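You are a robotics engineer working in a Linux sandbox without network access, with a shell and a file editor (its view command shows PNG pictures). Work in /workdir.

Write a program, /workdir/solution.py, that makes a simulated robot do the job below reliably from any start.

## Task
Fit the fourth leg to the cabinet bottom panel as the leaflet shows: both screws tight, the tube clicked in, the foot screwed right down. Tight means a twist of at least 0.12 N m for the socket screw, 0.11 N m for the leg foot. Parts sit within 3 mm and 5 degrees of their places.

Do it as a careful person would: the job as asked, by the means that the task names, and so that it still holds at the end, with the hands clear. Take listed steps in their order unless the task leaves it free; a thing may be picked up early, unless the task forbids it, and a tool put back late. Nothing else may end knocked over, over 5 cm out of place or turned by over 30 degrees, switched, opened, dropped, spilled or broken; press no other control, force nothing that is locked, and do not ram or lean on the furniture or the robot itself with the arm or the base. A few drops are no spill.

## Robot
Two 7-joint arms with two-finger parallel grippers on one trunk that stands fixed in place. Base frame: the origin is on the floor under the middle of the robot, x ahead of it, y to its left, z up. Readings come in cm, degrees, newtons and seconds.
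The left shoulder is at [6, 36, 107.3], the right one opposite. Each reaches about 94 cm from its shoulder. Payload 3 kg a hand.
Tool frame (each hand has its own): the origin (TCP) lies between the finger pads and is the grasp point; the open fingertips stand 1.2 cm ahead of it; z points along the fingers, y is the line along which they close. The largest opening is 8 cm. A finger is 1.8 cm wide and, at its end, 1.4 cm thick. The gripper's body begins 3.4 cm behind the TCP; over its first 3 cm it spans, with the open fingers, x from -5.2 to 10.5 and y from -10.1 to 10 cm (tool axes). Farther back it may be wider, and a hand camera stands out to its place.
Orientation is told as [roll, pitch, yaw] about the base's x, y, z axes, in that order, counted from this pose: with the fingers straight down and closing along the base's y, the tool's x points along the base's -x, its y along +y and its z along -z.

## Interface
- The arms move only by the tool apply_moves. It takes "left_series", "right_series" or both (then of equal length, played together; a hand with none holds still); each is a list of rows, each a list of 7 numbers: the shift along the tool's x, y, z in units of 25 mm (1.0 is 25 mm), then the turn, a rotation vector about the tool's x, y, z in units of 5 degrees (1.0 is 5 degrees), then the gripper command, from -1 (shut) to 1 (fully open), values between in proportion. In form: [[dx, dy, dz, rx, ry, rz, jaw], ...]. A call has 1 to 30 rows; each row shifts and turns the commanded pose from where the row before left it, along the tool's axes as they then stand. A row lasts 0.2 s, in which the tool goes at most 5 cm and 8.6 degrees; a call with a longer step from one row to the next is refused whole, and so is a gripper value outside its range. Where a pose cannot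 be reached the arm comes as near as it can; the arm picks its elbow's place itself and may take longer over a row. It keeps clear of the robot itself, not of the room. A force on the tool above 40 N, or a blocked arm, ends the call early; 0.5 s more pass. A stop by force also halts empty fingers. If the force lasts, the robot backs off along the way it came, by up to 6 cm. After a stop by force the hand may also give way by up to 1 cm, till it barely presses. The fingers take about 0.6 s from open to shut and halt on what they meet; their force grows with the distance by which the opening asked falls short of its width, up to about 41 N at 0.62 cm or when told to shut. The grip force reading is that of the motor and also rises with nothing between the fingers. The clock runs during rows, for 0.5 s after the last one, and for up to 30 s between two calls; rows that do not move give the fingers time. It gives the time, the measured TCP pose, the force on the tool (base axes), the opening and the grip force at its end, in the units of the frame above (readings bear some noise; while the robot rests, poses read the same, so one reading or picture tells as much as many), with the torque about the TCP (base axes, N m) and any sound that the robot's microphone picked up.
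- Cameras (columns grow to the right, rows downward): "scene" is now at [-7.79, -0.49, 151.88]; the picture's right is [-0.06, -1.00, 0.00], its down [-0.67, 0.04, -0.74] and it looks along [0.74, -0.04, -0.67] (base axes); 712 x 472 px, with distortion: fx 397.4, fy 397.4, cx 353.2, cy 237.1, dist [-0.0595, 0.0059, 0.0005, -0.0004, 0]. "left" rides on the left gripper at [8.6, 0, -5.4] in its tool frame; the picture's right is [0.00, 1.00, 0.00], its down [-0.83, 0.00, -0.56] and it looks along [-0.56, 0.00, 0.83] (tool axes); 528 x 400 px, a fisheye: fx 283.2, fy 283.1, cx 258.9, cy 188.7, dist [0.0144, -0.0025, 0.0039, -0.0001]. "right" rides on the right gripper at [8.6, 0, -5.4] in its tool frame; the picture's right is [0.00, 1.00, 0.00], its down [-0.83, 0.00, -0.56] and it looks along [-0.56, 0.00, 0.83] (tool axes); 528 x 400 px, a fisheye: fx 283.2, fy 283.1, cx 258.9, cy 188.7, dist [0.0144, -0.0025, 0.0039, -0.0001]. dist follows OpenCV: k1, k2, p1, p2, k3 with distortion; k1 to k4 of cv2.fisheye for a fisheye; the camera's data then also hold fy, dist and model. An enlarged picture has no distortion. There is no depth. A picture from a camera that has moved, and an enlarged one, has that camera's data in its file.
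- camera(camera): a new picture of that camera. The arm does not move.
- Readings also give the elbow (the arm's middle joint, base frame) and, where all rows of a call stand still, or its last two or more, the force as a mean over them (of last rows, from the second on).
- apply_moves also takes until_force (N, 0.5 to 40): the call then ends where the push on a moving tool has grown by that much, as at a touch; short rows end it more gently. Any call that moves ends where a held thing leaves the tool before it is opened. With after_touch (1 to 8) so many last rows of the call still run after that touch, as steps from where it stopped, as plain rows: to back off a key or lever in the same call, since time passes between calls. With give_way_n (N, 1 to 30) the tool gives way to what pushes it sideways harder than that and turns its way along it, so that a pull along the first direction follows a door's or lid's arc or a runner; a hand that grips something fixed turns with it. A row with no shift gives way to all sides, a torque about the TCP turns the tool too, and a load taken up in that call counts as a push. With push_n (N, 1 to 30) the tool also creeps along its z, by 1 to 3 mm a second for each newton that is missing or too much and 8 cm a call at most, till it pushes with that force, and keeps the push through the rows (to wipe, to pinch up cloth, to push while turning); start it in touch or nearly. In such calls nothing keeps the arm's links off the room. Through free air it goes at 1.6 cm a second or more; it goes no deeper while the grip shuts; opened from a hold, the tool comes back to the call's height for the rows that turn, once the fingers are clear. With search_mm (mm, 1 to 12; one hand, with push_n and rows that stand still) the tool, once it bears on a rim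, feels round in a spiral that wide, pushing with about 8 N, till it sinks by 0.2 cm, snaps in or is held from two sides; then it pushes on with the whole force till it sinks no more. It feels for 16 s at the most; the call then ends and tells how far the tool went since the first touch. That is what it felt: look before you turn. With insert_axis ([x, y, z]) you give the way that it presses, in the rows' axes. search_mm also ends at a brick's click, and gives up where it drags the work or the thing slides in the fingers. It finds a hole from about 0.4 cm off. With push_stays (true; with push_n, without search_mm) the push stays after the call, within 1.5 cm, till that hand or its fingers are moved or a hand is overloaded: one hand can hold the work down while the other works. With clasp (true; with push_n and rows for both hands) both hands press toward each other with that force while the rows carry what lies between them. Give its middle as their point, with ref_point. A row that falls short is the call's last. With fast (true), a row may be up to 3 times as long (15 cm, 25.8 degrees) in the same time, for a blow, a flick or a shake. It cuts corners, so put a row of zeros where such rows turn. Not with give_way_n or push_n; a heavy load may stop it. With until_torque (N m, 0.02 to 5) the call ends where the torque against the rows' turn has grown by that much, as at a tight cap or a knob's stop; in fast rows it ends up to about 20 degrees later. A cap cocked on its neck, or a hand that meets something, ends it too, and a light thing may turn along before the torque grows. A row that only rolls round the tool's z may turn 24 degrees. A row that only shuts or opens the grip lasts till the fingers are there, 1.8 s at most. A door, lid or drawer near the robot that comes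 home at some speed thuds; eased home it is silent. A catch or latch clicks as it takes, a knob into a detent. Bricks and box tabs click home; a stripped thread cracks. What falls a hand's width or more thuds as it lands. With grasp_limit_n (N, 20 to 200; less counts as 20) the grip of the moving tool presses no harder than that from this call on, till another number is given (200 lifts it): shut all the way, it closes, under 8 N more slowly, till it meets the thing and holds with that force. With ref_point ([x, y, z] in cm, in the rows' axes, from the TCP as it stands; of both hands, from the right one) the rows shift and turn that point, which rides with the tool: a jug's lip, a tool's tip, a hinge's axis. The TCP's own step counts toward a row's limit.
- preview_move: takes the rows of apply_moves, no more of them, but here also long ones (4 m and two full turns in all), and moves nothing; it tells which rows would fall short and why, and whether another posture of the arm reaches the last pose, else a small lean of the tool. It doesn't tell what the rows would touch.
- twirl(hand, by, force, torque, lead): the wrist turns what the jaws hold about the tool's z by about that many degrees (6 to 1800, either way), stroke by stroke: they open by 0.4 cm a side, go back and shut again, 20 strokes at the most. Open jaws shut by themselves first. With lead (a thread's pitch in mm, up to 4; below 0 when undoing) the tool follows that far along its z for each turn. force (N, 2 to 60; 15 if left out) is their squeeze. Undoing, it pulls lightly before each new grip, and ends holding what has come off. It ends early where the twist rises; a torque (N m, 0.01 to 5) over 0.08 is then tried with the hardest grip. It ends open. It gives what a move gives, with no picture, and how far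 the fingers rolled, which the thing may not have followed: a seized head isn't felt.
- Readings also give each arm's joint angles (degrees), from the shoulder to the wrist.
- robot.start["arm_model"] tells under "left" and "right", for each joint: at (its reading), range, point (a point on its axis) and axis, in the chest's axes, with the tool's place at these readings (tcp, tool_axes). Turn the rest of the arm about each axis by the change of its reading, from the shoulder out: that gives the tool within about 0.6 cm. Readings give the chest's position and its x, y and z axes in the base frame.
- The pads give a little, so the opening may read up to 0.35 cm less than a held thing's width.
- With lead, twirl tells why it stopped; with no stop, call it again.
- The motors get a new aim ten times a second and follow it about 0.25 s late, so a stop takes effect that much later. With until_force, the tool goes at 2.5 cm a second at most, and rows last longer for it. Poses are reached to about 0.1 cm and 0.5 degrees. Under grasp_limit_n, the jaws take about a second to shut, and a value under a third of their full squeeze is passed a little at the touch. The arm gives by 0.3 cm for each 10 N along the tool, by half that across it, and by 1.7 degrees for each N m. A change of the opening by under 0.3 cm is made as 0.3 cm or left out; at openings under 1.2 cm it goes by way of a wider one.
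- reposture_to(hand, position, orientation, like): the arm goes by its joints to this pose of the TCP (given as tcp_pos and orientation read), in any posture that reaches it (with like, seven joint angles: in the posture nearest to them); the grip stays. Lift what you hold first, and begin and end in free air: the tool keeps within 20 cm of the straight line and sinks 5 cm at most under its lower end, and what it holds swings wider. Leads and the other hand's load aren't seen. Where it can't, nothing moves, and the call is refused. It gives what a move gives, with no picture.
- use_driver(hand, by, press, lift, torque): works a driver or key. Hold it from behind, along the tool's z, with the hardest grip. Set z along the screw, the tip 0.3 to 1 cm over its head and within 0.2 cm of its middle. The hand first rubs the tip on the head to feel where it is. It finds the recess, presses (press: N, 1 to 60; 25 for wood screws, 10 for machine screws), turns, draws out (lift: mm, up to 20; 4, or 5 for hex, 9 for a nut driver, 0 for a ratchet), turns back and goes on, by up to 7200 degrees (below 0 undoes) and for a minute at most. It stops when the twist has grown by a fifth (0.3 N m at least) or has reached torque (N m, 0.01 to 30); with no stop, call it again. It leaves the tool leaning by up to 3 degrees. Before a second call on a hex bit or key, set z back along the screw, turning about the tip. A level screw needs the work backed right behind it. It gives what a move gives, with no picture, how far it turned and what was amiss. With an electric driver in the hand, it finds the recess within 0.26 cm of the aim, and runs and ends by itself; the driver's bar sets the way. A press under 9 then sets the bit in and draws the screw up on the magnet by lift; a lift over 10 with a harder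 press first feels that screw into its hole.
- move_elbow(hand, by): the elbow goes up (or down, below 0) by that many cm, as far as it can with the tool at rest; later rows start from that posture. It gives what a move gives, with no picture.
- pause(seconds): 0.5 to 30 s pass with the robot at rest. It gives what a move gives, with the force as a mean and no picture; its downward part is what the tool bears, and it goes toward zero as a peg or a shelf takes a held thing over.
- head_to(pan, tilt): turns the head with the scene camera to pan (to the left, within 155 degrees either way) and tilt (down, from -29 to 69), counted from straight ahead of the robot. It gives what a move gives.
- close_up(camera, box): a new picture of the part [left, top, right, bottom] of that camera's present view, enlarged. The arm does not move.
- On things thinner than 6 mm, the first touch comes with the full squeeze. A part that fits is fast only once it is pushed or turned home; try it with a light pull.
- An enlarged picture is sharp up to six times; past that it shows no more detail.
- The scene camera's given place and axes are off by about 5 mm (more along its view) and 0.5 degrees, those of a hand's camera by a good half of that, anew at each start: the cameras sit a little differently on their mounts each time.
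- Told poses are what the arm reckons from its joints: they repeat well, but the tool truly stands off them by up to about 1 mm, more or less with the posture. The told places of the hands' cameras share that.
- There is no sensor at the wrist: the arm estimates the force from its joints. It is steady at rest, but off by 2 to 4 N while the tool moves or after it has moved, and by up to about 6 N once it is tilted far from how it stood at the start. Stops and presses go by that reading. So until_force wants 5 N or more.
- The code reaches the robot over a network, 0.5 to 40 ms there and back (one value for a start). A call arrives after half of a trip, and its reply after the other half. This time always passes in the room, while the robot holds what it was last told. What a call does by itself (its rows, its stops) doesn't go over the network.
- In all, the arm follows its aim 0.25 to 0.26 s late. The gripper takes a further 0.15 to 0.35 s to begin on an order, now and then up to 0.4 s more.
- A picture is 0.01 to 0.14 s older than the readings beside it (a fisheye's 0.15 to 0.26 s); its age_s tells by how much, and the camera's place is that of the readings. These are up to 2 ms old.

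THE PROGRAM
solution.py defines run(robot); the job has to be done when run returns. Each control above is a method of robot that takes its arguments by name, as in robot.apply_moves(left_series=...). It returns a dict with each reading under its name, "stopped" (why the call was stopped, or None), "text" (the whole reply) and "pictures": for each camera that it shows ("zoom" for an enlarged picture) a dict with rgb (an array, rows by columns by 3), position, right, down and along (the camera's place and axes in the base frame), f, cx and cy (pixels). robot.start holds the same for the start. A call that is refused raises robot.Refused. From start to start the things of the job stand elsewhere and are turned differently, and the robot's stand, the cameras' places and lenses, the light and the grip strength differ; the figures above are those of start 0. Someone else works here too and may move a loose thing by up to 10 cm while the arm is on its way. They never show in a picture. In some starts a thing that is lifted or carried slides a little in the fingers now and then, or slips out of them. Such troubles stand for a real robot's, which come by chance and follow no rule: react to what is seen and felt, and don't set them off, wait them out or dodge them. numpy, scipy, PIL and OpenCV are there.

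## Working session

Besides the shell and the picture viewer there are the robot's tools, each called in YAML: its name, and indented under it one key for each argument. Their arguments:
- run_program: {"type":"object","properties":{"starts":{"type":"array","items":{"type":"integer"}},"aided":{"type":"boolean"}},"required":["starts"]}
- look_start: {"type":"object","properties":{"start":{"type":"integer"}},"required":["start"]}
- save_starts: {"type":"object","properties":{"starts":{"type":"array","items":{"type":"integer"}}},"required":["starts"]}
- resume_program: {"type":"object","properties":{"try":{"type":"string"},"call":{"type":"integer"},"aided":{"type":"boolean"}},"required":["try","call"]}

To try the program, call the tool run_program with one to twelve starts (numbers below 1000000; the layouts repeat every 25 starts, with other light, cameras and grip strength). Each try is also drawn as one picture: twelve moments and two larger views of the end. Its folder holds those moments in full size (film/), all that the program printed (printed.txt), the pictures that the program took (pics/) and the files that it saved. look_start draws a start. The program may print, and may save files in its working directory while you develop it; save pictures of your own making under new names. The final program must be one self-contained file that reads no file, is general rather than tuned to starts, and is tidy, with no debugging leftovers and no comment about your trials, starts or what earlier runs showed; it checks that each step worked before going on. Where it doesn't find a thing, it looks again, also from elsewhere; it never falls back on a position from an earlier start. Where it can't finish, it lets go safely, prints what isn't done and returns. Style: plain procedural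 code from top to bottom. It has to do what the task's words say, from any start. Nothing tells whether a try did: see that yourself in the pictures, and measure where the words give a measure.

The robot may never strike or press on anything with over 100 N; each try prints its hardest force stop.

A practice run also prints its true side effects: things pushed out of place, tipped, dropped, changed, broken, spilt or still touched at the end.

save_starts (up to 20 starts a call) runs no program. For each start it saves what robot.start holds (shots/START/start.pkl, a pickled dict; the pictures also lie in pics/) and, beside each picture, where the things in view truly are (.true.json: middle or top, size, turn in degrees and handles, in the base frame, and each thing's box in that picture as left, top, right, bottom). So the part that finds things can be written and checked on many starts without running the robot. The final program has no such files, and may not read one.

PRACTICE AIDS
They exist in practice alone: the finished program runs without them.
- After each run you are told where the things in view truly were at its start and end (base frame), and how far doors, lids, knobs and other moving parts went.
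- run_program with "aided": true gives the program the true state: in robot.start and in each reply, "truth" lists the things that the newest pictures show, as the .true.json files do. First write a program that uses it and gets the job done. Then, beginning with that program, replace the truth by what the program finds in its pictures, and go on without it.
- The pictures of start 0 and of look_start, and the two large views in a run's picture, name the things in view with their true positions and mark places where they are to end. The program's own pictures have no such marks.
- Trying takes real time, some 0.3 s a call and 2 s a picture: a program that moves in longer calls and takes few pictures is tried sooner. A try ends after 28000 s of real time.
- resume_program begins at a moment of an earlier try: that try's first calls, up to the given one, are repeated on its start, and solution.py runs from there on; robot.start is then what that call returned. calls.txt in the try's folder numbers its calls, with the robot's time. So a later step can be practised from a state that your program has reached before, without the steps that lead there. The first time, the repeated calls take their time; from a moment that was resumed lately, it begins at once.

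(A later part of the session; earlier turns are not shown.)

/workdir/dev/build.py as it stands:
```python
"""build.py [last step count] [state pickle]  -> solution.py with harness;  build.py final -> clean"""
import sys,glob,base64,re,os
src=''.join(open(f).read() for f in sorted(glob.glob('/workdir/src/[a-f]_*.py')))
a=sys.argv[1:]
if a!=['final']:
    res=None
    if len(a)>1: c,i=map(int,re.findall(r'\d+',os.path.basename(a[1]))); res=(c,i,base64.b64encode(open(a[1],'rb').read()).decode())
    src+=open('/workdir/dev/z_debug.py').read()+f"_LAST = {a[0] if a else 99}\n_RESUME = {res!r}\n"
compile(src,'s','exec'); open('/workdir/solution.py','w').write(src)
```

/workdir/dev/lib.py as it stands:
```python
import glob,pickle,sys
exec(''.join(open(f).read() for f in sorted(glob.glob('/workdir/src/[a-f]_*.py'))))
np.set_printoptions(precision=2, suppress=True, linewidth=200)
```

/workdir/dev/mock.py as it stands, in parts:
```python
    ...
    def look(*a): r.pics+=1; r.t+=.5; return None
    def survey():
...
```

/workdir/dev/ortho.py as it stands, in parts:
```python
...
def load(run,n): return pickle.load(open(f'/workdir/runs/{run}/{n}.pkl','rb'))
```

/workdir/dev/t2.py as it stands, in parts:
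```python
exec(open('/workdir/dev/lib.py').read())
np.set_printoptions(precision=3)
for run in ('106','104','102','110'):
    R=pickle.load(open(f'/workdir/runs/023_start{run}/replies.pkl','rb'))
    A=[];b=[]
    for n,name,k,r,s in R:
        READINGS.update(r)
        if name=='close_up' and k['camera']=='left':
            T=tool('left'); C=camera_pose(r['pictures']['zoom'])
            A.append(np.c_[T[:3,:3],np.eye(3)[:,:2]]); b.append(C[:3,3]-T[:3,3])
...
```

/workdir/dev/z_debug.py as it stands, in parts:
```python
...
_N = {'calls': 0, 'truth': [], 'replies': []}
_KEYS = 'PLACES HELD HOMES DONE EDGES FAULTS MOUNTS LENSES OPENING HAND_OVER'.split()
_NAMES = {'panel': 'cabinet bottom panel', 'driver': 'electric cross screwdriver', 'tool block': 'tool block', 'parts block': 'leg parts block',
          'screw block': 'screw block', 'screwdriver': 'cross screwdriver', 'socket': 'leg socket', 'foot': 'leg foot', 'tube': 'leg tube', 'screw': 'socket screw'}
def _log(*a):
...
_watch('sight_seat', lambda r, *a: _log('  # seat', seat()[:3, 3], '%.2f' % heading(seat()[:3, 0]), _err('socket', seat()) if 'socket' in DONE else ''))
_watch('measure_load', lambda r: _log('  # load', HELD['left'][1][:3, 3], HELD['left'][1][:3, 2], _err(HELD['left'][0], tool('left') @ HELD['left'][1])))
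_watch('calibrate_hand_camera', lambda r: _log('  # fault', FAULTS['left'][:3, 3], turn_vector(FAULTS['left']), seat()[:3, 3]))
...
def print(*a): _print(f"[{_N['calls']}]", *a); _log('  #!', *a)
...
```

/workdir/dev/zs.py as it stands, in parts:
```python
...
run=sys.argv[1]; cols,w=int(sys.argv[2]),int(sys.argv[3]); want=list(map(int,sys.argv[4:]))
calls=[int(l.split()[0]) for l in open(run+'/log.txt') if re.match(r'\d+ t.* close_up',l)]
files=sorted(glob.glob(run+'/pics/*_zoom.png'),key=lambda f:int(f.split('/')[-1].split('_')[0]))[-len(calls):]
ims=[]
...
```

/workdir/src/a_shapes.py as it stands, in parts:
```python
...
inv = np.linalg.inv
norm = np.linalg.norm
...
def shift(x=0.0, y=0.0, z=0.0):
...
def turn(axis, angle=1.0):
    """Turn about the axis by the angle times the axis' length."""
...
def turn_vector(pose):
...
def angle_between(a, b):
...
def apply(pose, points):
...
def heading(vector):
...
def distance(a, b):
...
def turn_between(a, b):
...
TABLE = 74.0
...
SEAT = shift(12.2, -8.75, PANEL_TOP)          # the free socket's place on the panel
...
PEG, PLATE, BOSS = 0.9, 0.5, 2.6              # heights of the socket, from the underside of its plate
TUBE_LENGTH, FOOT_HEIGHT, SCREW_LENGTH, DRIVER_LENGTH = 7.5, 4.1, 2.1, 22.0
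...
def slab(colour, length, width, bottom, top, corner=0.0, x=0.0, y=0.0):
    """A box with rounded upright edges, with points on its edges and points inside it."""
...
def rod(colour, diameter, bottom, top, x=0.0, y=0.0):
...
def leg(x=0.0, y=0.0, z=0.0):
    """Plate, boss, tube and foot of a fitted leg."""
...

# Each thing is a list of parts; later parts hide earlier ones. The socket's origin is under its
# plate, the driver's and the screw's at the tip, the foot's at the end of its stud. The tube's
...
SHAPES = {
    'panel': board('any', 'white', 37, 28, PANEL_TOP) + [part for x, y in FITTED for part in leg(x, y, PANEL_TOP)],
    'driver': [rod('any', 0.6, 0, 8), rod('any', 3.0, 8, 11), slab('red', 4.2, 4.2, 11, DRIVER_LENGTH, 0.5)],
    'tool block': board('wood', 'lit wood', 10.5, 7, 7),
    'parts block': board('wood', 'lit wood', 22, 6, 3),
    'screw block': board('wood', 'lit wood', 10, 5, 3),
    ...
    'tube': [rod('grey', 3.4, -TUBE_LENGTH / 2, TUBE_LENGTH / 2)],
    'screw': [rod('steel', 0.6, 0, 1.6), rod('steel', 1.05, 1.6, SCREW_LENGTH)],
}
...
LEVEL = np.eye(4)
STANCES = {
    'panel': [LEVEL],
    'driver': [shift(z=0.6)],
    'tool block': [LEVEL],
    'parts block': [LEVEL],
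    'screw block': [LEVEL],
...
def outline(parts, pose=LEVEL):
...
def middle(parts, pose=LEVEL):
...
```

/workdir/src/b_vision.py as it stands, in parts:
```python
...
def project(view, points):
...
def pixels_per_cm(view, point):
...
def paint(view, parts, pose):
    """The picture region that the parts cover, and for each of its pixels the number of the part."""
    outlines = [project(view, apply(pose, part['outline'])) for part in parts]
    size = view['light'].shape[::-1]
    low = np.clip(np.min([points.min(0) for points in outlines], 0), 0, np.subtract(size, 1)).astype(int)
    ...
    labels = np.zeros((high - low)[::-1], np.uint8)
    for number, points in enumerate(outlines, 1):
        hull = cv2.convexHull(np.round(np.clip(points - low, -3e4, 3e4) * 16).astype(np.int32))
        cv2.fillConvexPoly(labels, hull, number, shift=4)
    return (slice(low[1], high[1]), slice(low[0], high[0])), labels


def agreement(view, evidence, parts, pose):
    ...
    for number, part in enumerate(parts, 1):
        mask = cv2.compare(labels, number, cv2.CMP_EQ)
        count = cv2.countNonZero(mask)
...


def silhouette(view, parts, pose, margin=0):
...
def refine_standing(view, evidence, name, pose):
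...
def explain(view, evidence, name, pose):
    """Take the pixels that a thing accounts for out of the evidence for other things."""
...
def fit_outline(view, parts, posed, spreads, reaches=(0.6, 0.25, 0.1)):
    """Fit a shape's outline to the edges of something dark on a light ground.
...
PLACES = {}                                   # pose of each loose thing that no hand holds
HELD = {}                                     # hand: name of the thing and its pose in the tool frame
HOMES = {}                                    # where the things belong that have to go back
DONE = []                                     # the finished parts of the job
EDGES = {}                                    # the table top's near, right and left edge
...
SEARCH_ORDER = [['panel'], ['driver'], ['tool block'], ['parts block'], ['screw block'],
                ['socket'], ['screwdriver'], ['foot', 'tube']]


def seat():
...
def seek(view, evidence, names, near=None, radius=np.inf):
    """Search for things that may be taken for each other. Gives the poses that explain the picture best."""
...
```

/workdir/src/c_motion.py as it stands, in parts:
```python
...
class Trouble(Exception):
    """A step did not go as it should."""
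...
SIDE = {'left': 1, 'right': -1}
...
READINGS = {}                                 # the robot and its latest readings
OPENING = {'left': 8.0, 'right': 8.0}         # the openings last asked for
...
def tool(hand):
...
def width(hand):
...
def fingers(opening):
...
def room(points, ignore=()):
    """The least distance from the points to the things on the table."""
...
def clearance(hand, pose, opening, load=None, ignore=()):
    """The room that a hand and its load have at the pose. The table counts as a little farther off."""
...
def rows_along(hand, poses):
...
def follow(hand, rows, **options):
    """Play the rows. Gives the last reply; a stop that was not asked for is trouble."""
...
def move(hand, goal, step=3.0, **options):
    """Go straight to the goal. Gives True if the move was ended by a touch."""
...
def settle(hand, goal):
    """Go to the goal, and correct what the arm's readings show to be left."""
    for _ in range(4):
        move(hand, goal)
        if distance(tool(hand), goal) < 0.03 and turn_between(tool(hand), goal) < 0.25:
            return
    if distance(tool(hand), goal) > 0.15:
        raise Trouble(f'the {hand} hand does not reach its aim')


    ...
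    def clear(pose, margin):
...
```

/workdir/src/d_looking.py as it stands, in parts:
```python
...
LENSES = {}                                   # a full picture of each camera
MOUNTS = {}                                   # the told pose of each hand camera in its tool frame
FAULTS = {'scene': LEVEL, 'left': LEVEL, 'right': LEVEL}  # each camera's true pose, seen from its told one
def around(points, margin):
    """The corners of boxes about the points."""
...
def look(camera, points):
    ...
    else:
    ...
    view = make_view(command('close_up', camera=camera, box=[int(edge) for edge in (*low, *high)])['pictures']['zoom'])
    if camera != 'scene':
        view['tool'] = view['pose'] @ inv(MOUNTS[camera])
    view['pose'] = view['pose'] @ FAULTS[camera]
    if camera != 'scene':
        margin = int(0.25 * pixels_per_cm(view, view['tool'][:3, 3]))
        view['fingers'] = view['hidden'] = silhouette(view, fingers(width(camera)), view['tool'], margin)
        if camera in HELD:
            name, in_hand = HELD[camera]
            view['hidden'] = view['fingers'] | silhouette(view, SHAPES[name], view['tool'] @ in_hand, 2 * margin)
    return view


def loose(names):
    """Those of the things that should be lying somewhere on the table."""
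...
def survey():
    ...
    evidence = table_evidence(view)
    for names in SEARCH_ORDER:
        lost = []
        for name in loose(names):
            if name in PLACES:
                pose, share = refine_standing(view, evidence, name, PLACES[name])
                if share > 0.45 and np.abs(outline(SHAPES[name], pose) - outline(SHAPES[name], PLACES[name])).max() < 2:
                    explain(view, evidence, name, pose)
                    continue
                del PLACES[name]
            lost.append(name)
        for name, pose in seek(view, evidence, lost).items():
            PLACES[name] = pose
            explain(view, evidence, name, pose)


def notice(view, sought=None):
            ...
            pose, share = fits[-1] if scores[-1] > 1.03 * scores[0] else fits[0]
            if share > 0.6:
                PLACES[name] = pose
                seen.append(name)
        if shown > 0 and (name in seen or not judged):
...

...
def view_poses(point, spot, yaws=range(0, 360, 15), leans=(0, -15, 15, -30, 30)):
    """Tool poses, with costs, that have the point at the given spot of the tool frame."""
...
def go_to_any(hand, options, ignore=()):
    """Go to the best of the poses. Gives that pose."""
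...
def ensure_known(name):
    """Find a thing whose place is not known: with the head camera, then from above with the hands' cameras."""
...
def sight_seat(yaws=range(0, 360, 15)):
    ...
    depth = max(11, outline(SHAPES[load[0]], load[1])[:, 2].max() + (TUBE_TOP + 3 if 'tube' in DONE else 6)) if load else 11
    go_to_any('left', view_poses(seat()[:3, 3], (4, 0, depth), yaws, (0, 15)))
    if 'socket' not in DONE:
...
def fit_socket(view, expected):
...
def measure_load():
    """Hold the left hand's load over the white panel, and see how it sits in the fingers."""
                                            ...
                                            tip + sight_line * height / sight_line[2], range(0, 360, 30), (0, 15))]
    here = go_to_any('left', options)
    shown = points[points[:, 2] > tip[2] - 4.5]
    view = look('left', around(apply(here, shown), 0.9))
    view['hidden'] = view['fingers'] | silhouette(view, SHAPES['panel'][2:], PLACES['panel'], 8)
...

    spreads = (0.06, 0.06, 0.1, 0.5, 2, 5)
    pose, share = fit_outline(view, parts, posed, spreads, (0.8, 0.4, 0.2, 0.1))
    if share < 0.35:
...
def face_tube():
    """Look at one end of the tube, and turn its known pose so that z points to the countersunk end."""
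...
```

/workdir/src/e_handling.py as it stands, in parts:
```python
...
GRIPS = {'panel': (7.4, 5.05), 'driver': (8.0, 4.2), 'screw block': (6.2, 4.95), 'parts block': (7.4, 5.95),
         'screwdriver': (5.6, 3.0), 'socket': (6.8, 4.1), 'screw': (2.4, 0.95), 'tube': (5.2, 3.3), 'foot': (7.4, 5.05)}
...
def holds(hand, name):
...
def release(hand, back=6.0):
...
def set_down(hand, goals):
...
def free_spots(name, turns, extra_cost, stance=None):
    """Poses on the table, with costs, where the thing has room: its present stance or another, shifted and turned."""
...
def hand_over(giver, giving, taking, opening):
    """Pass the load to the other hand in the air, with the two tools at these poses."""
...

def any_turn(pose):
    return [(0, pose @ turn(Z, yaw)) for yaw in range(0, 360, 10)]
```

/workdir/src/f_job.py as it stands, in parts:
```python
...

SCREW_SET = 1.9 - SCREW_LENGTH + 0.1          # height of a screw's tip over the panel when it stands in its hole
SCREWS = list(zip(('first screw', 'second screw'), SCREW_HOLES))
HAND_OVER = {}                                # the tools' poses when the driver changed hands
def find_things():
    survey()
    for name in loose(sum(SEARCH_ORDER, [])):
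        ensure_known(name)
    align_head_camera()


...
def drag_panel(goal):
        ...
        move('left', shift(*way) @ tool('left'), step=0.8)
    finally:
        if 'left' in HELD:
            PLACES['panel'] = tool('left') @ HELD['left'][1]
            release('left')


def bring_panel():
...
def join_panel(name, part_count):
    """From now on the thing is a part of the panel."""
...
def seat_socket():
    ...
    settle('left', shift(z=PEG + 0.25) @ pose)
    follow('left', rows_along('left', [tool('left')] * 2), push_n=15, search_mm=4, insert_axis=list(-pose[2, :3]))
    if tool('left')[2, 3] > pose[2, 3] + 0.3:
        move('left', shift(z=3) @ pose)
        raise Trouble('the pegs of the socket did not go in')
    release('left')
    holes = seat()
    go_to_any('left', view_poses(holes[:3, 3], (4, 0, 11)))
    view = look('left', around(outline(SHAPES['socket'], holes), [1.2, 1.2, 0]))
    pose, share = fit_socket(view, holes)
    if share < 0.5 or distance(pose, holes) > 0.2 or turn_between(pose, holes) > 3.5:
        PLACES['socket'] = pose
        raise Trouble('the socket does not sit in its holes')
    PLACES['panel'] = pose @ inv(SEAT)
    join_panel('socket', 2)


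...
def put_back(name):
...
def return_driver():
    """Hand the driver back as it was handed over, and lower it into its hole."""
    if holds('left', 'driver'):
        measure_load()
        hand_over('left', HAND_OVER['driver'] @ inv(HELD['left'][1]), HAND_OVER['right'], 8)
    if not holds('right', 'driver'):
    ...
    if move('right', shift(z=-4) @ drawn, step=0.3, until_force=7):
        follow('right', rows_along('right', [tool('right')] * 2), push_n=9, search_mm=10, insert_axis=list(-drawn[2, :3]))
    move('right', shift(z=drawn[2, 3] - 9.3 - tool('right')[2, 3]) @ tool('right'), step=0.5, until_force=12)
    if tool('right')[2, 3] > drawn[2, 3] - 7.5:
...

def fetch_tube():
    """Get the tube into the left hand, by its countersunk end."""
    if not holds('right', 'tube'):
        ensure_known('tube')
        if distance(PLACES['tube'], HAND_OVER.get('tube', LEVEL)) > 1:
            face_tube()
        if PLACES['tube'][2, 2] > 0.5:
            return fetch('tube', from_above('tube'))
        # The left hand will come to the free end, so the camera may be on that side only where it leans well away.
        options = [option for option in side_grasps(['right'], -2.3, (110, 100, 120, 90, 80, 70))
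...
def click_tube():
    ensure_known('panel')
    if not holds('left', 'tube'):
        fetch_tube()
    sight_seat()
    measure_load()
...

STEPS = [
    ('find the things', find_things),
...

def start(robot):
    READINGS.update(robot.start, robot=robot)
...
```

View /workdir/my/a.png

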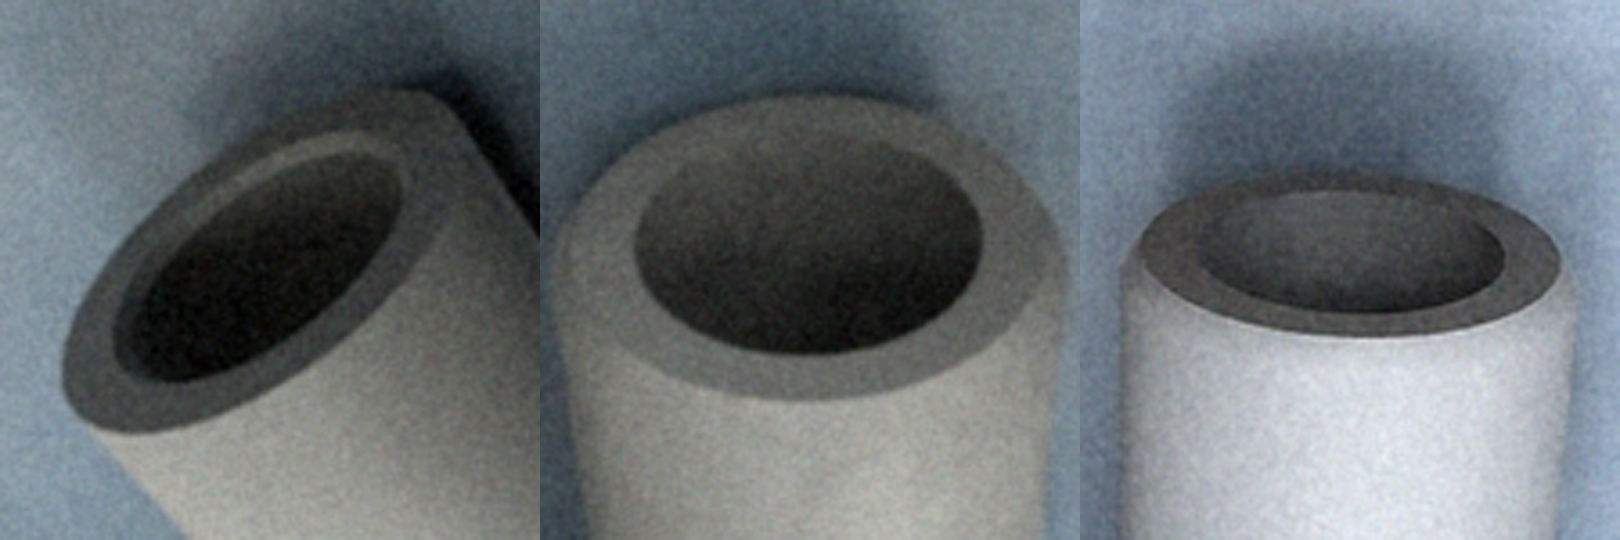

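```bash
cd /workdir && cat > dev/ed.py <<'E'
def ed(f,a,b,n=1):
    p=[x for x in __import__('glob').glob('/workdir/src/*.py') if x.split('/')[-1].startswith(f)][0] if '/' not in f else f
    s=open(p).read(); assert s.count(a)==n,(s.count(a),a); open(p,'w').write(s.replace(a,b))
E
python3 - <<'E'
exec(open('/workdir/dev/ed.py').read())
ed('b',"""    for number, points in enumerate(outlines, 1):
        hull = cv2.convexHull(np.round(np.clip(points - low, -3e4, 3e4) * 16).astype(np.int32))
        cv2.fillConvexPoly(labels, hull, number, shift=4)
""","""    eye = (view['pose'][:3, 3] - pose[:3, 3]) @ pose[:3, 2]
    for index in np.argsort([-abs(part['middle'][2] - eye) for part in parts]):
        hull = cv2.convexHull(np.round(np.clip(outlines[index] - low, -3e4, 3e4) * 16).astype(np.int32))
        cv2.fillConvexPoly(labels, hull, int(index) + 1, shift=4)
""")
ed('b',"mask = cv2.compare(labels, number, cv2.CMP_EQ)","mask = (labels == number).view(np.uint8)")
ed('a',"Each thing is a list of parts; later parts hide earlier ones. The","Each thing is a list of parts, stacked along its z. The")
ed('d',"""    if camera != 'scene':
        view['tool'] = view['pose'] @ inv(MOUNTS[camera])
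    view['pose'] = view['pose'] @ FAULTS[camera]
    if camera != 'scene':
        margin = int(0.25 * pixels_per_cm(view, view['tool'][:3, 3]))
        view['fingers'] = view['hidden'] = silhouette(view, fingers(width(camera)), view['tool'], margin)
        if camera in HELD:
            name, in_hand = HELD[camera]
            view['hidden'] = view['fingers'] | silhouette(view, SHAPES[name], view['tool'] @ in_hand, 2 * margin)
    return view
""","""    if camera != 'scene':
        view['pose'][:3, 3] = (tool(camera) @ MOUNTS[camera])[:3, 3]
    view['pose'] = view['pose'] @ FAULTS[camera]
    if camera != 'scene':
        margin = int(0.2 * pixels_per_cm(view, tool(camera)[:3, 3]))
        view['fingers'] = view['hidden'] = silhouette(view, fingers(width(camera)), tool(camera), margin)
        if camera in HELD:
            name, in_hand = HELD[camera]
            view['hidden'] = view['fingers'] | silhouette(view, SHAPES[name], tool(camera) @ in_hand, margin)
    return view
""")
ed('d',"view['tool']","here",3)
ed('d',"    here = go_to_any('left', options)\n","    go_to_any('left', options)\n    here = tool('left')\n")
E
cat >> dev/lib.py <<'E'
import re,json,os
def restore(b):
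    s=pickle.loads(b)
    for k in 'PLACES HELD HOMES DONE EDGES FAULTS MOUNTS LENSES OPENING HAND_OVER'.split():
        o=globals()[k]; o.clear(); o.extend(s[k]) if isinstance(o,list) else o.update(s[k])
    for l in LENSES.values(): l['rgb']=np.zeros(l['rgb'],np.uint8)
    SHAPES['panel']=(SHAPES['panel'][:14]+leg(*SEAT[:3,3]))[:s['panel']]; READINGS.update(s['READINGS'])
_cache={}
def shots(run):
    """call number -> (function chain, args, reply with rgb loader, state)"""
    run=run if run.startswith('/') else glob.glob('/workdir/runs/'+run.replace('/','_start'))[0]
    if run not in _cache:
        R=[x for x in pickle.load(open(run+'/replies.pkl','rb')) if x[4]]
        chain={int(l.split()[0]):l.split()[2] for l in open(run+'/log.txt') if re.match(r'\d+ t.* close_up',l)}
        files=sorted(glob.glob(run+'/pics/*_zoom.png'),key=lambda f:int(f.split('/')[-1].split('_')[0]))[-len(R):]
        _cache[run]={n:(chain[n],k,r,s,f) for (n,_,k,r,s),f in zip(R,files)}
    return _cache[run]
def replay(run,call):
    """restore the state at this close_up and make command() serve its picture"""
    global command
    chain,k,r,s,f=shots(run)[call]; restore(s)
    pic=dict(r['pictures']['zoom'],rgb=cv2.imread(f)[...,::-1].copy())
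    def command(name,**a): return {'pictures':{'zoom':pic},'stopped':None}
    return k['camera'],pic,r.get('truth',[])
def draw(pic,view,parts,pose,col=(0,255,0),im=None,gain=1):
    im=np.clip(pic['rgb'][...,::-1]*float(gain),0,255).astype(np.uint8) if im is None else im
    for p in parts:
        h=cv2.convexHull(np.round(project(view,apply(pose,p['outline']))*16).astype(np.int32)); cv2.polylines(im,[h],True,col,1,cv2.LINE_AA,4)
    return im
def sheet(ims,cols=4,w=380,out='/workdir/my/a.png'):
    t=[]
    for im in ims:
        s=w/max(im.shape[:2]); im=cv2.resize(im,None,fx=s,fy=s,interpolation=cv2.INTER_AREA); c=np.zeros((w,w,3),np.uint8); c[:im.shape[0],:im.shape[1]]=im[:w,:w]; t.append(c)
    while len(t)%cols: t.append(t[0]*0)
    cv2.imwrite(out,np.vstack([np.hstack(t[i:i+cols]) for i in range(0,len(t),cols)]))
def label(im,s): cv2.putText(im,str(s),(4,22),0,.7,(0,255,255),2); return im
E
cat > dev/t3.py <<'E'
exec(open('/workdir/dev/lib.py').read())
ims=[]
for c in (104,134,142,150):
    cam,pic,truth=replay('023/106',c)
    name,in_hand=HELD['left']; here=tool('left'); parts=SHAPES[name]
    view=look('left',around(here[:3,3],1)); view['hidden']=view['fingers']
    def posed(v): return here@shift(*v[:3])@turn([*v[3:5],0])@in_hand@turn(Z,v[5])
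    t=min([t for t in truth if t['name']=='socket screw'],key=lambda t:norm(t['centre']-here[:3,3]))
    for sp in ((0.06,0.06,0.1,10,10,5),(0.1,0.1,0.1,15,15,5)):
        pose,share=fit_outline(view,parts,posed,sp,(0.8,0.4,0.2,0.1))
        ih=inv(here)@pose
        print(c,round(share,2),'head',apply(ih,[0,0,2.1]),'tip',ih[:3,3],'axis',ih[:3,2],'tilt',angle_between(pose[:3,2],Z).round(1),t['tilt'],middle(parts,pose)-t['centre'],apply(inv(here),t['centre']))
    im=draw(pic,view,parts,pose,gain=1.5); im[view['hidden']]//=2; ims.append(im)
sheet(ims,4,420)
E
python3 dev/t3.py
```

```text
104 1.0 head [-0.04 -0.06  0.31] tip [-0.31 -0.21  2.39] axis [ 0.13  0.07 -0.99] tilt 8.6 5 [-0.08 -0.06 -0.11] [-0.12 -0.06  1.24]
104 1.0 head [-0.04 -0.06  0.31] tip [-0.31 -0.21  2.39] axis [ 0.13  0.07 -0.99] tilt 8.6 5 [-0.08 -0.05 -0.11] [-0.12 -0.06  1.24]
134 0.91 head [ 0.01 -0.07  0.43] tip [-0.09 -0.61  2.45] axis [ 0.05  0.26 -0.97] tilt 14.9 17 [-0.07 -0.11 -0.1 ] [ 0.07 -0.26  1.34]
134 0.88 head [ 0.04 -0.07  0.41] tip [-0.07 -0.6   2.44] axis [ 0.06  0.26 -0.96] tilt 15.0 17 [-0.07 -0.08 -0.09] [ 0.07 -0.26  1.34]
142 0.91 head [ 0.01 -0.05  0.42] tip [-0.09 -0.59  2.44] axis [ 0.05  0.25 -0.97] tilt 15.2 18 [-0.04 -0.09 -0.12] [ 0.05 -0.29  1.31]
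142 0.91 head [ 0.03 -0.05  0.4 ] tip [-0.08 -0.59  2.43] axis [ 0.05  0.26 -0.97] tilt 15.3 18 [-0.04 -0.07 -0.11] [ 0.05 -0.29  1.31]
150 0.91 head [ 0.01 -0.06  0.43] tip [-0.09 -0.59  2.45] axis [ 0.05  0.25 -0.97] tilt 14.9 17 [-0.07 -0.13 -0.06] [ 0.09 -0.25  1.38]
150 0.91 head [ 0.04 -0.05  0.41] tip [-0.07 -0.59  2.44] axis [ 0.05  0.26 -0.97] tilt 15.1 17 [-0.07 -0.11 -0.05] [ 0.09 -0.25  1.38]
```

View /workdir/my/a.png

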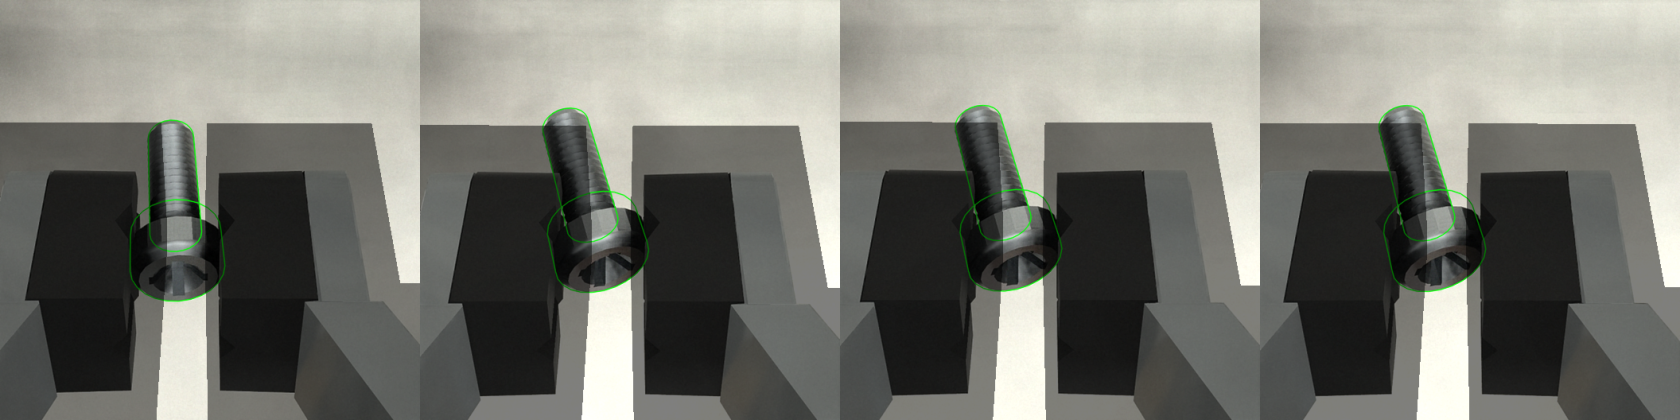

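```bash
cd /workdir && cat > dev/t4.py <<'E'
exec(open('/workdir/dev/lib.py').read())
ims=[]
for c in (104,134):
    cam,pic,truth=replay('023/106',c)
    name,in_hand=HELD['left']; here=tool('left'); parts=SHAPES[name]
    view=look('left',around(here[:3,3],1))
    im=draw(pic,view,[slab('any',1.8,1.4,-1.2,1.2,y=s*(0.95+1.4)/2) for s in (-1,1)],here,gain=1.8)
    ims.append(cv2.resize(im[100:440,60:400],(800,800),interpolation=cv2.INTER_CUBIC)); print(pic['f'],pixels_per_cm(view,here[:3,3]))
sheet(ims,2,800)
E
python3 dev/t4.py
```

```text
1082.1 117.08612151330304
1093.3 118.37340504115345
```

View /workdir/my/a.png

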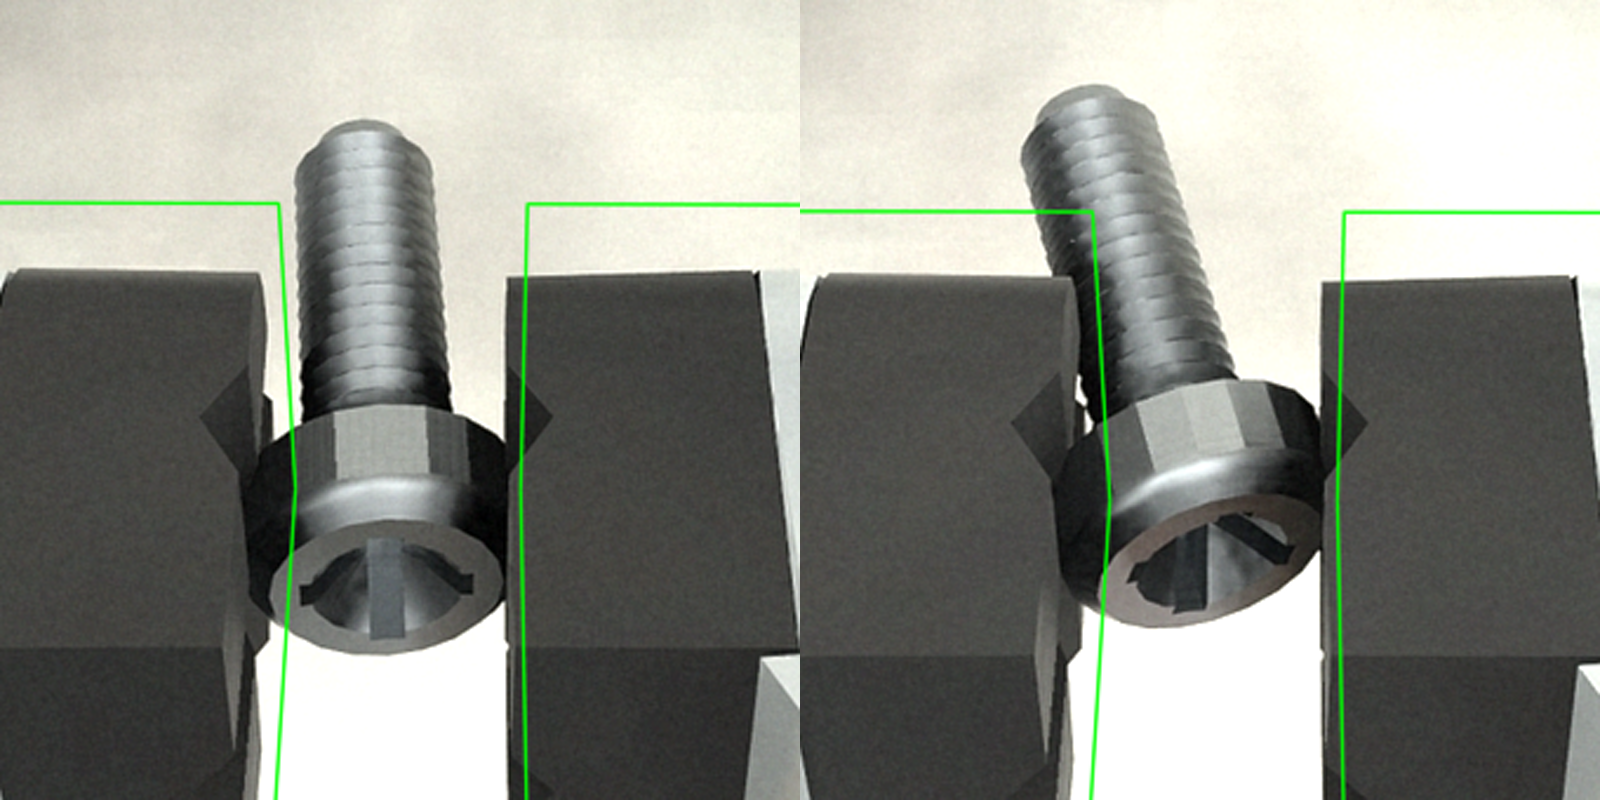

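```bash
cd /workdir && python3 - <<'E'
exec(open('/workdir/dev/ed.py').read())
ed('a',"    'screw': [rod('steel', 0.6, 0, 1.6), rod('steel', 1.05, 1.6, SCREW_LENGTH)],",
"    'screw': [rod('steel', 0.38, 0, 0.15), rod('steel', 0.57, 0.15, 1.6),\n              rod('steel', 1.05, 1.6, 1.95), rod('steel', 0.87, 1.95, SCREW_LENGTH)],")
ed('d',"""        margin = int(0.2 * pixels_per_cm(view, tool(camera)[:3, 3]))
        view['fingers'] = view['hidden'] = silhouette(view, fingers(width(camera)), tool(camera), margin)
""","""        margin = int(0.12 * pixels_per_cm(view, tool(camera)[:3, 3]))
        view['fingers'] = view['hidden'] = silhouette(view, fingers(width(camera)), tool(camera) @ shift(z=-0.3), margin)
""")
ed('d',"""    spreads = (0.06, 0.06, 0.1, 0.5, 2, 5)
""","""    spreads = (0.05, 0.06, 0.1, 8, 5, 5) if name == 'screw' else (0.06, 0.06, 0.2, 1, 3, 5)
""")
ed('d',"""    for names in SEARCH_ORDER:
        lost = []
        for name in loose(names):
            if name in PLACES:
                pose, share = refine_standing(view, evidence, name, PLACES[name])
                if share > 0.45 and np.abs(outline(SHAPES[name], pose) - outline(SHAPES[name], PLACES[name])).max() < 2:
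                    explain(view, evidence, name, pose)
                    continue
                del PLACES[name]
            lost.append(name)
        for name, pose in seek(view, evidence, lost).items():
""","""    for name in [name for name in THINGS if name in PLACES]:
        pose, share = refine_standing(view, evidence, name, PLACES[name])
        if share > 0.45 and np.abs(outline(SHAPES[name], pose) - outline(SHAPES[name], PLACES[name])).max() < 2:
            explain(view, evidence, name, pose)
        else:
            del PLACES[name]
    for names in SEARCH_ORDER:
        for name, pose in seek(view, evidence, [name for name in loose(names) if name not in PLACES]).items():
""")
ed('d',"    for name in loose(sum(SEARCH_ORDER, [])):\n        if name not in PLACES:\n            continue\n","    for name in [name for name in THINGS if name in PLACES]:\n")
ed('f',"loose(sum(SEARCH_ORDER, []))","loose(THINGS)")
ed('b',"""['foot', 'tube']]
""","""['foot', 'tube']]
THINGS = sum(SEARCH_ORDER, [])
""")
ed('d',"view_poses(seat()[:3, 3], (4, 0, depth), yaws, (0, 15))","view_poses(seat()[:3, 3], (5, 0, depth), yaws, (0, 15))")
ed('c',"""    for _ in range(4):
        move(hand, goal)
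        if distance(tool(hand), goal) < 0.03 and turn_between(tool(hand), goal) < 0.25:
            return
    if distance(tool(hand), goal) > 0.15:
""","""    for _ in range(3):
        move(hand, goal)
        if distance(tool(hand), goal) < 0.1 and turn_between(tool(hand), goal) < 0.6:
            return
    if distance(tool(hand), goal) > 0.3:
""")
E
cat > dev/t5.py <<'E'
"""replay measure_load: t5.py run:call ..."""
exec(open('/workdir/dev/lib.py').read())
NAMES={'driver':'electric cross screwdriver','socket':'leg socket','foot':'leg foot','tube':'leg tube','screw':'socket screw'}
ims=[]
def go_to_any(*a,**k): pass
_f=fit_outline
def fit_outline(view,parts,*a,**k):
    global last
    r=_f(view,parts,*a,**k); last=view,parts,r; return r
todo=[]
for a in sys.argv[1:]:
    run,_,c=a.partition(':')
    todo+=[(run,int(c))] if c.isdigit() else [(run,n) for n,s in shots(run).items() if 'measure_load' in s[0] and (not c or pickle.loads(s[3])['HELD']['left'][0]==c)]
for run,c in todo:
    cam,pic,truth=replay(run,c); name,before=HELD['left']; here=tool('left')
    try: measure_load(); ok=''
    except Trouble as e: ok='FAIL'
    view,parts,(pose,share)=last; ih=inv(here)@pose
    s=f'{run}:{c} {name} {share:.2f} {ok} pos {ih[:3,3]} axis {ih[:2,2]} dturn {turn_vector(inv(before)@ih)[2]:.1f} tilt {angle_between(pose[:3,2],Z):.1f}'
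    ts=[t for t in truth if t['name']==NAMES[name]]
    if ts:
        t=min(ts,key=lambda t:norm(t['centre']-here[:3,3])); m=apply(pose,[0,0,.8]) if name=='socket' else middle(SHAPES[name],pose)
        s+=f"/{t['tilt']} err(tool) {(m-t['centre'])@here[:3,:3]}"
    print(s)
    im=draw(pic,view,parts,pose,gain=1.4); im[view['hidden']]=im[view['hidden']]*.7+(0,0,40); ims.append(label(im,f'{run[-3:]}:{c}'))
sheet(ims[:15],5 if len(ims)>8 else 4,330 if len(ims)>8 else 400)
E
python3 dev/t5.py 023/106:52 023/106:104 023/106:134 023/102:90 023/110
```

```text
023/106:52 socket 0.92  pos [ 0.08 -0.06  2.1 ] axis [0.02 0.01] dturn 0.2 tilt 1.1/0 err(tool) [-0.06 -0.06  0.08]
023/106:104 screw 0.94  pos [-0.02 -0.21  2.28] axis [0.   0.08] dturn 0.2 tilt 4.9/5 err(tool) [ 0.1  -0.06 -0.01]
023/106:134 screw 0.93  pos [ 0.21 -0.6   2.31] axis [-0.08  0.27] dturn 1.5 tilt 16.2/17 err(tool) [ 0.06 -0.06 -0.03]
023/102:90 socket 0.68  pos [0.06 0.08 1.89] axis [ 0.03 -0.01] dturn 1.5 tilt 1.7/3 err(tool) [ 0.08  0.05 -0.09]
023/110:48 socket 0.47  pos [ 0.12 -0.    2.07] axis [-0.04 -0.  ] dturn 2.9 tilt 2.2/0 err(tool) [-0.19  0.03  0.06]
```

View /workdir/my/a.png

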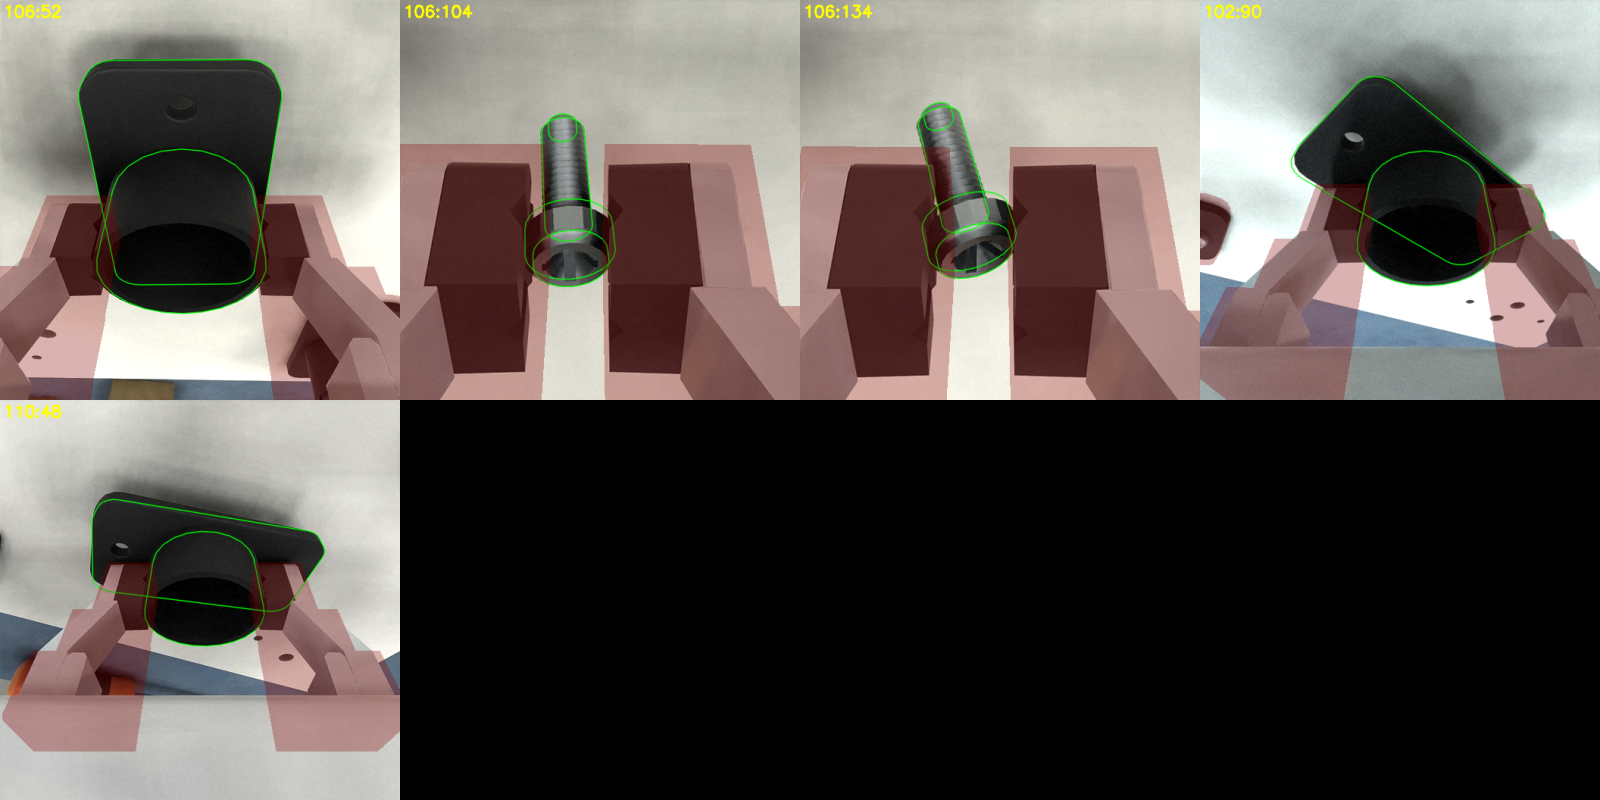

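```bash
cd /workdir && python3 - <<'E'
exec(open('/workdir/dev/ed.py').read())
ed('d',"(0.06, 0.06, 0.2, 1, 3, 5)","(0.12, 0.06, 0.2, 1, 3, 5)")
ed('d',"""            if share > 0.6:
                PLACES[name] = pose
""","""            if share > 0.6:
                PLACES[name] = pose @ turn(Y, 180) if name == 'tube' and pose[:3, 2] @ known[:3, 2] < 0 else pose
""")
ed('f',"""    finally:
        if 'left' in HELD:
            PLACES['panel'] = tool('left') @ HELD['left'][1]
            release('left')
""","""    finally:
        if 'left' in HELD:
            dragged = tool('left') @ HELD['left'][1]
            PLACES['panel'] = shift(*dragged[:2, 3], TABLE) @ turn(Z, heading(dragged[:3, 0]))
            release('left')
""")
ed('f',"""    follow('left', rows_along('left', [tool('left')] * 2), push_n=15, search_mm=4, insert_axis=list(-pose[2, :3]))
    if tool('left')[2, 3] > pose[2, 3] + 0.3:
        move('left', shift(z=3) @ pose)
        raise Trouble('the pegs of the socket did not go in')
    release('left')
    holes = seat()
    go_to_any('left', view_poses(holes[:3, 3], (4, 0, 11)))
    view = look('left', around(outline(SHAPES['socket'], holes), [1.2, 1.2, 0]))
    pose, share = fit_socket(view, holes)
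    if share < 0.5 or distance(pose, holes) > 0.2 or turn_between(pose, holes) > 3.5:
        PLACES['socket'] = pose
        raise Trouble('the socket does not sit in its holes')
    PLACES['panel'] = pose @ inv(SEAT)
    join_panel('socket', 2)
""","""    move('left', shift(z=-0.8) @ pose, step=0.2, until_force=14)
    if tool('left')[2, 3] > pose[2, 3] + PEG / 2:
        feel_for_hole('left', 14, 4)
    if tool('left')[2, 3] > pose[2, 3] + 0.3:
        move('left', shift(z=3) @ tool('left'))
        raise Trouble('the pegs of the socket did not go in')
    release('left')
    join_panel('socket', 2)
""")
ed('e',"""def any_turn(pose):""","""def feel_for_hole(hand, force, radius_mm):
    \"\"\"Press straight down and feel round in a spiral till the load sinks in.\"\"\"
    pose = tool(hand)
    follow(hand, rows_along(hand, [pose] * 2), push_n=force, search_mm=radius_mm, insert_axis=list(-pose[2, :3]))


def any_turn(pose):""")
ed('f',"""        follow('right', rows_along('right', [tool('right')] * 2), push_n=9, search_mm=10, insert_axis=list(-drawn[2, :3]))
""","""        feel_for_hole('right', 9, 10)
""")
ed('f',"SCREW_SET = 1.9 - SCREW_LENGTH + 0.1          # height","SCREW_SET = -0.1                              # height")
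ed('f',"""    if holds('left', 'driver'):
        measure_load()
        hand_over(""","""    if 'driver' not in HOMES:
        return
    if holds('left', 'driver'):
        measure_load()
        hand_over(""")
ed('f',"""    if not holds('right', 'tube'):
        ensure_known('tube')
        if distance(PLACES['tube'], HAND_OVER.get('tube', LEVEL)) > 1:
            face_tube()
""","""    if not holds('right', 'tube'):
        if holds('left', 'tube'):
            stand_tube_down()
        else:
            ensure_known('tube')
            face_tube()
""")
ed('f',"""def fetch_tube():""","""def stand_tube_down():
    \"\"\"The left hand has the tube by the wrong end. It stands it where the right hand can take it from the side.\"\"\"
    def extra_cost(goal):
        near = room(around(goal[:3, 3] + [-3, -4, 0], [6, 6, 2]))
        return norm(goal[:2, 3] - (64, -4)) / 10 + 3 * (3 - near) if abs(goal[1, 3]) < 24 else np.inf

    set_down('left', free_spots('tube', range(0, 360, 45), extra_cost, STANCES['tube'][1] @ turn(Y, 180)))


def fetch_tube():""")
ed('f',"""    if not holds('left', 'tube'):
        fetch_tube()
""","""    if not holds('left', 'tube') or HELD['left'][1][2, 2] > 0:
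        fetch_tube()
""")
s=open('/workdir/src/f_job.py').read()
s=s[:s.index("STEPS = [")]+'''def recover():
    """After trouble: see what the hands still hold, get them clear, and look for what has gone missing."""
    for hand in SIDE:
        if hand in HELD and abs(width(hand) - GRIPS[HELD[hand][0]][1]) > 0.6:
            del HELD[hand]
        if clearance(hand, tool(hand), width(hand), HELD.get(hand)) < 0.25:
            move(hand, shift(z=5) @ tool(hand), step=1)
    if any(name not in PLACES for name in loose(THINGS)):
        survey()


def attempt(step):
    """Do a step; after trouble, try it again from what is then seen. Gives True if it is done."""
    for number in range(5):
        try:
            if number:
                recover()
            step()
            return True
        except Trouble as trouble:
            print('Trouble:', trouble)
    return False


def empty_hands():
    """Put down what the hands hold, wherever there is room."""
    for hand, (name, in_hand) in list(HELD.items()):
        here = tool(hand) @ in_hand
        stance = STANCES['tube'][1] if name in ('tube', 'screw') else STANCES[name][0]
        set_down(hand, free_spots(name, range(0, 360, 45), lambda goal: distance(goal, here) / 20, stance))


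STEPS = [
    ('find the things', find_things),
    ('bring the panel within reach', bring_panel),
    ('measure the seat', calibrate_hand_camera),
    ('seat the socket', seat_socket),
    ('stand the screws in their holes', set_screws),
    ('put the screw block back', lambda: put_back('screw block')),
    ('drive the screws', drive_screws),
    ('put the driver back', return_driver),
    ('click the tube in', click_tube),
    ('screw the foot down', screw_foot),
    ('put the parts block back', lambda: put_back('parts block')),
    ('put the panel back', lambda: put_back('panel')),
    ('put the screwdriver back', lambda: put_back('screwdriver')),
]


'''+s[s.index("def start(robot)"):]
open('/workdir/src/f_job.py','w').write(s)
E
python3 dev/build.py 99
```

```text
(no output)
```

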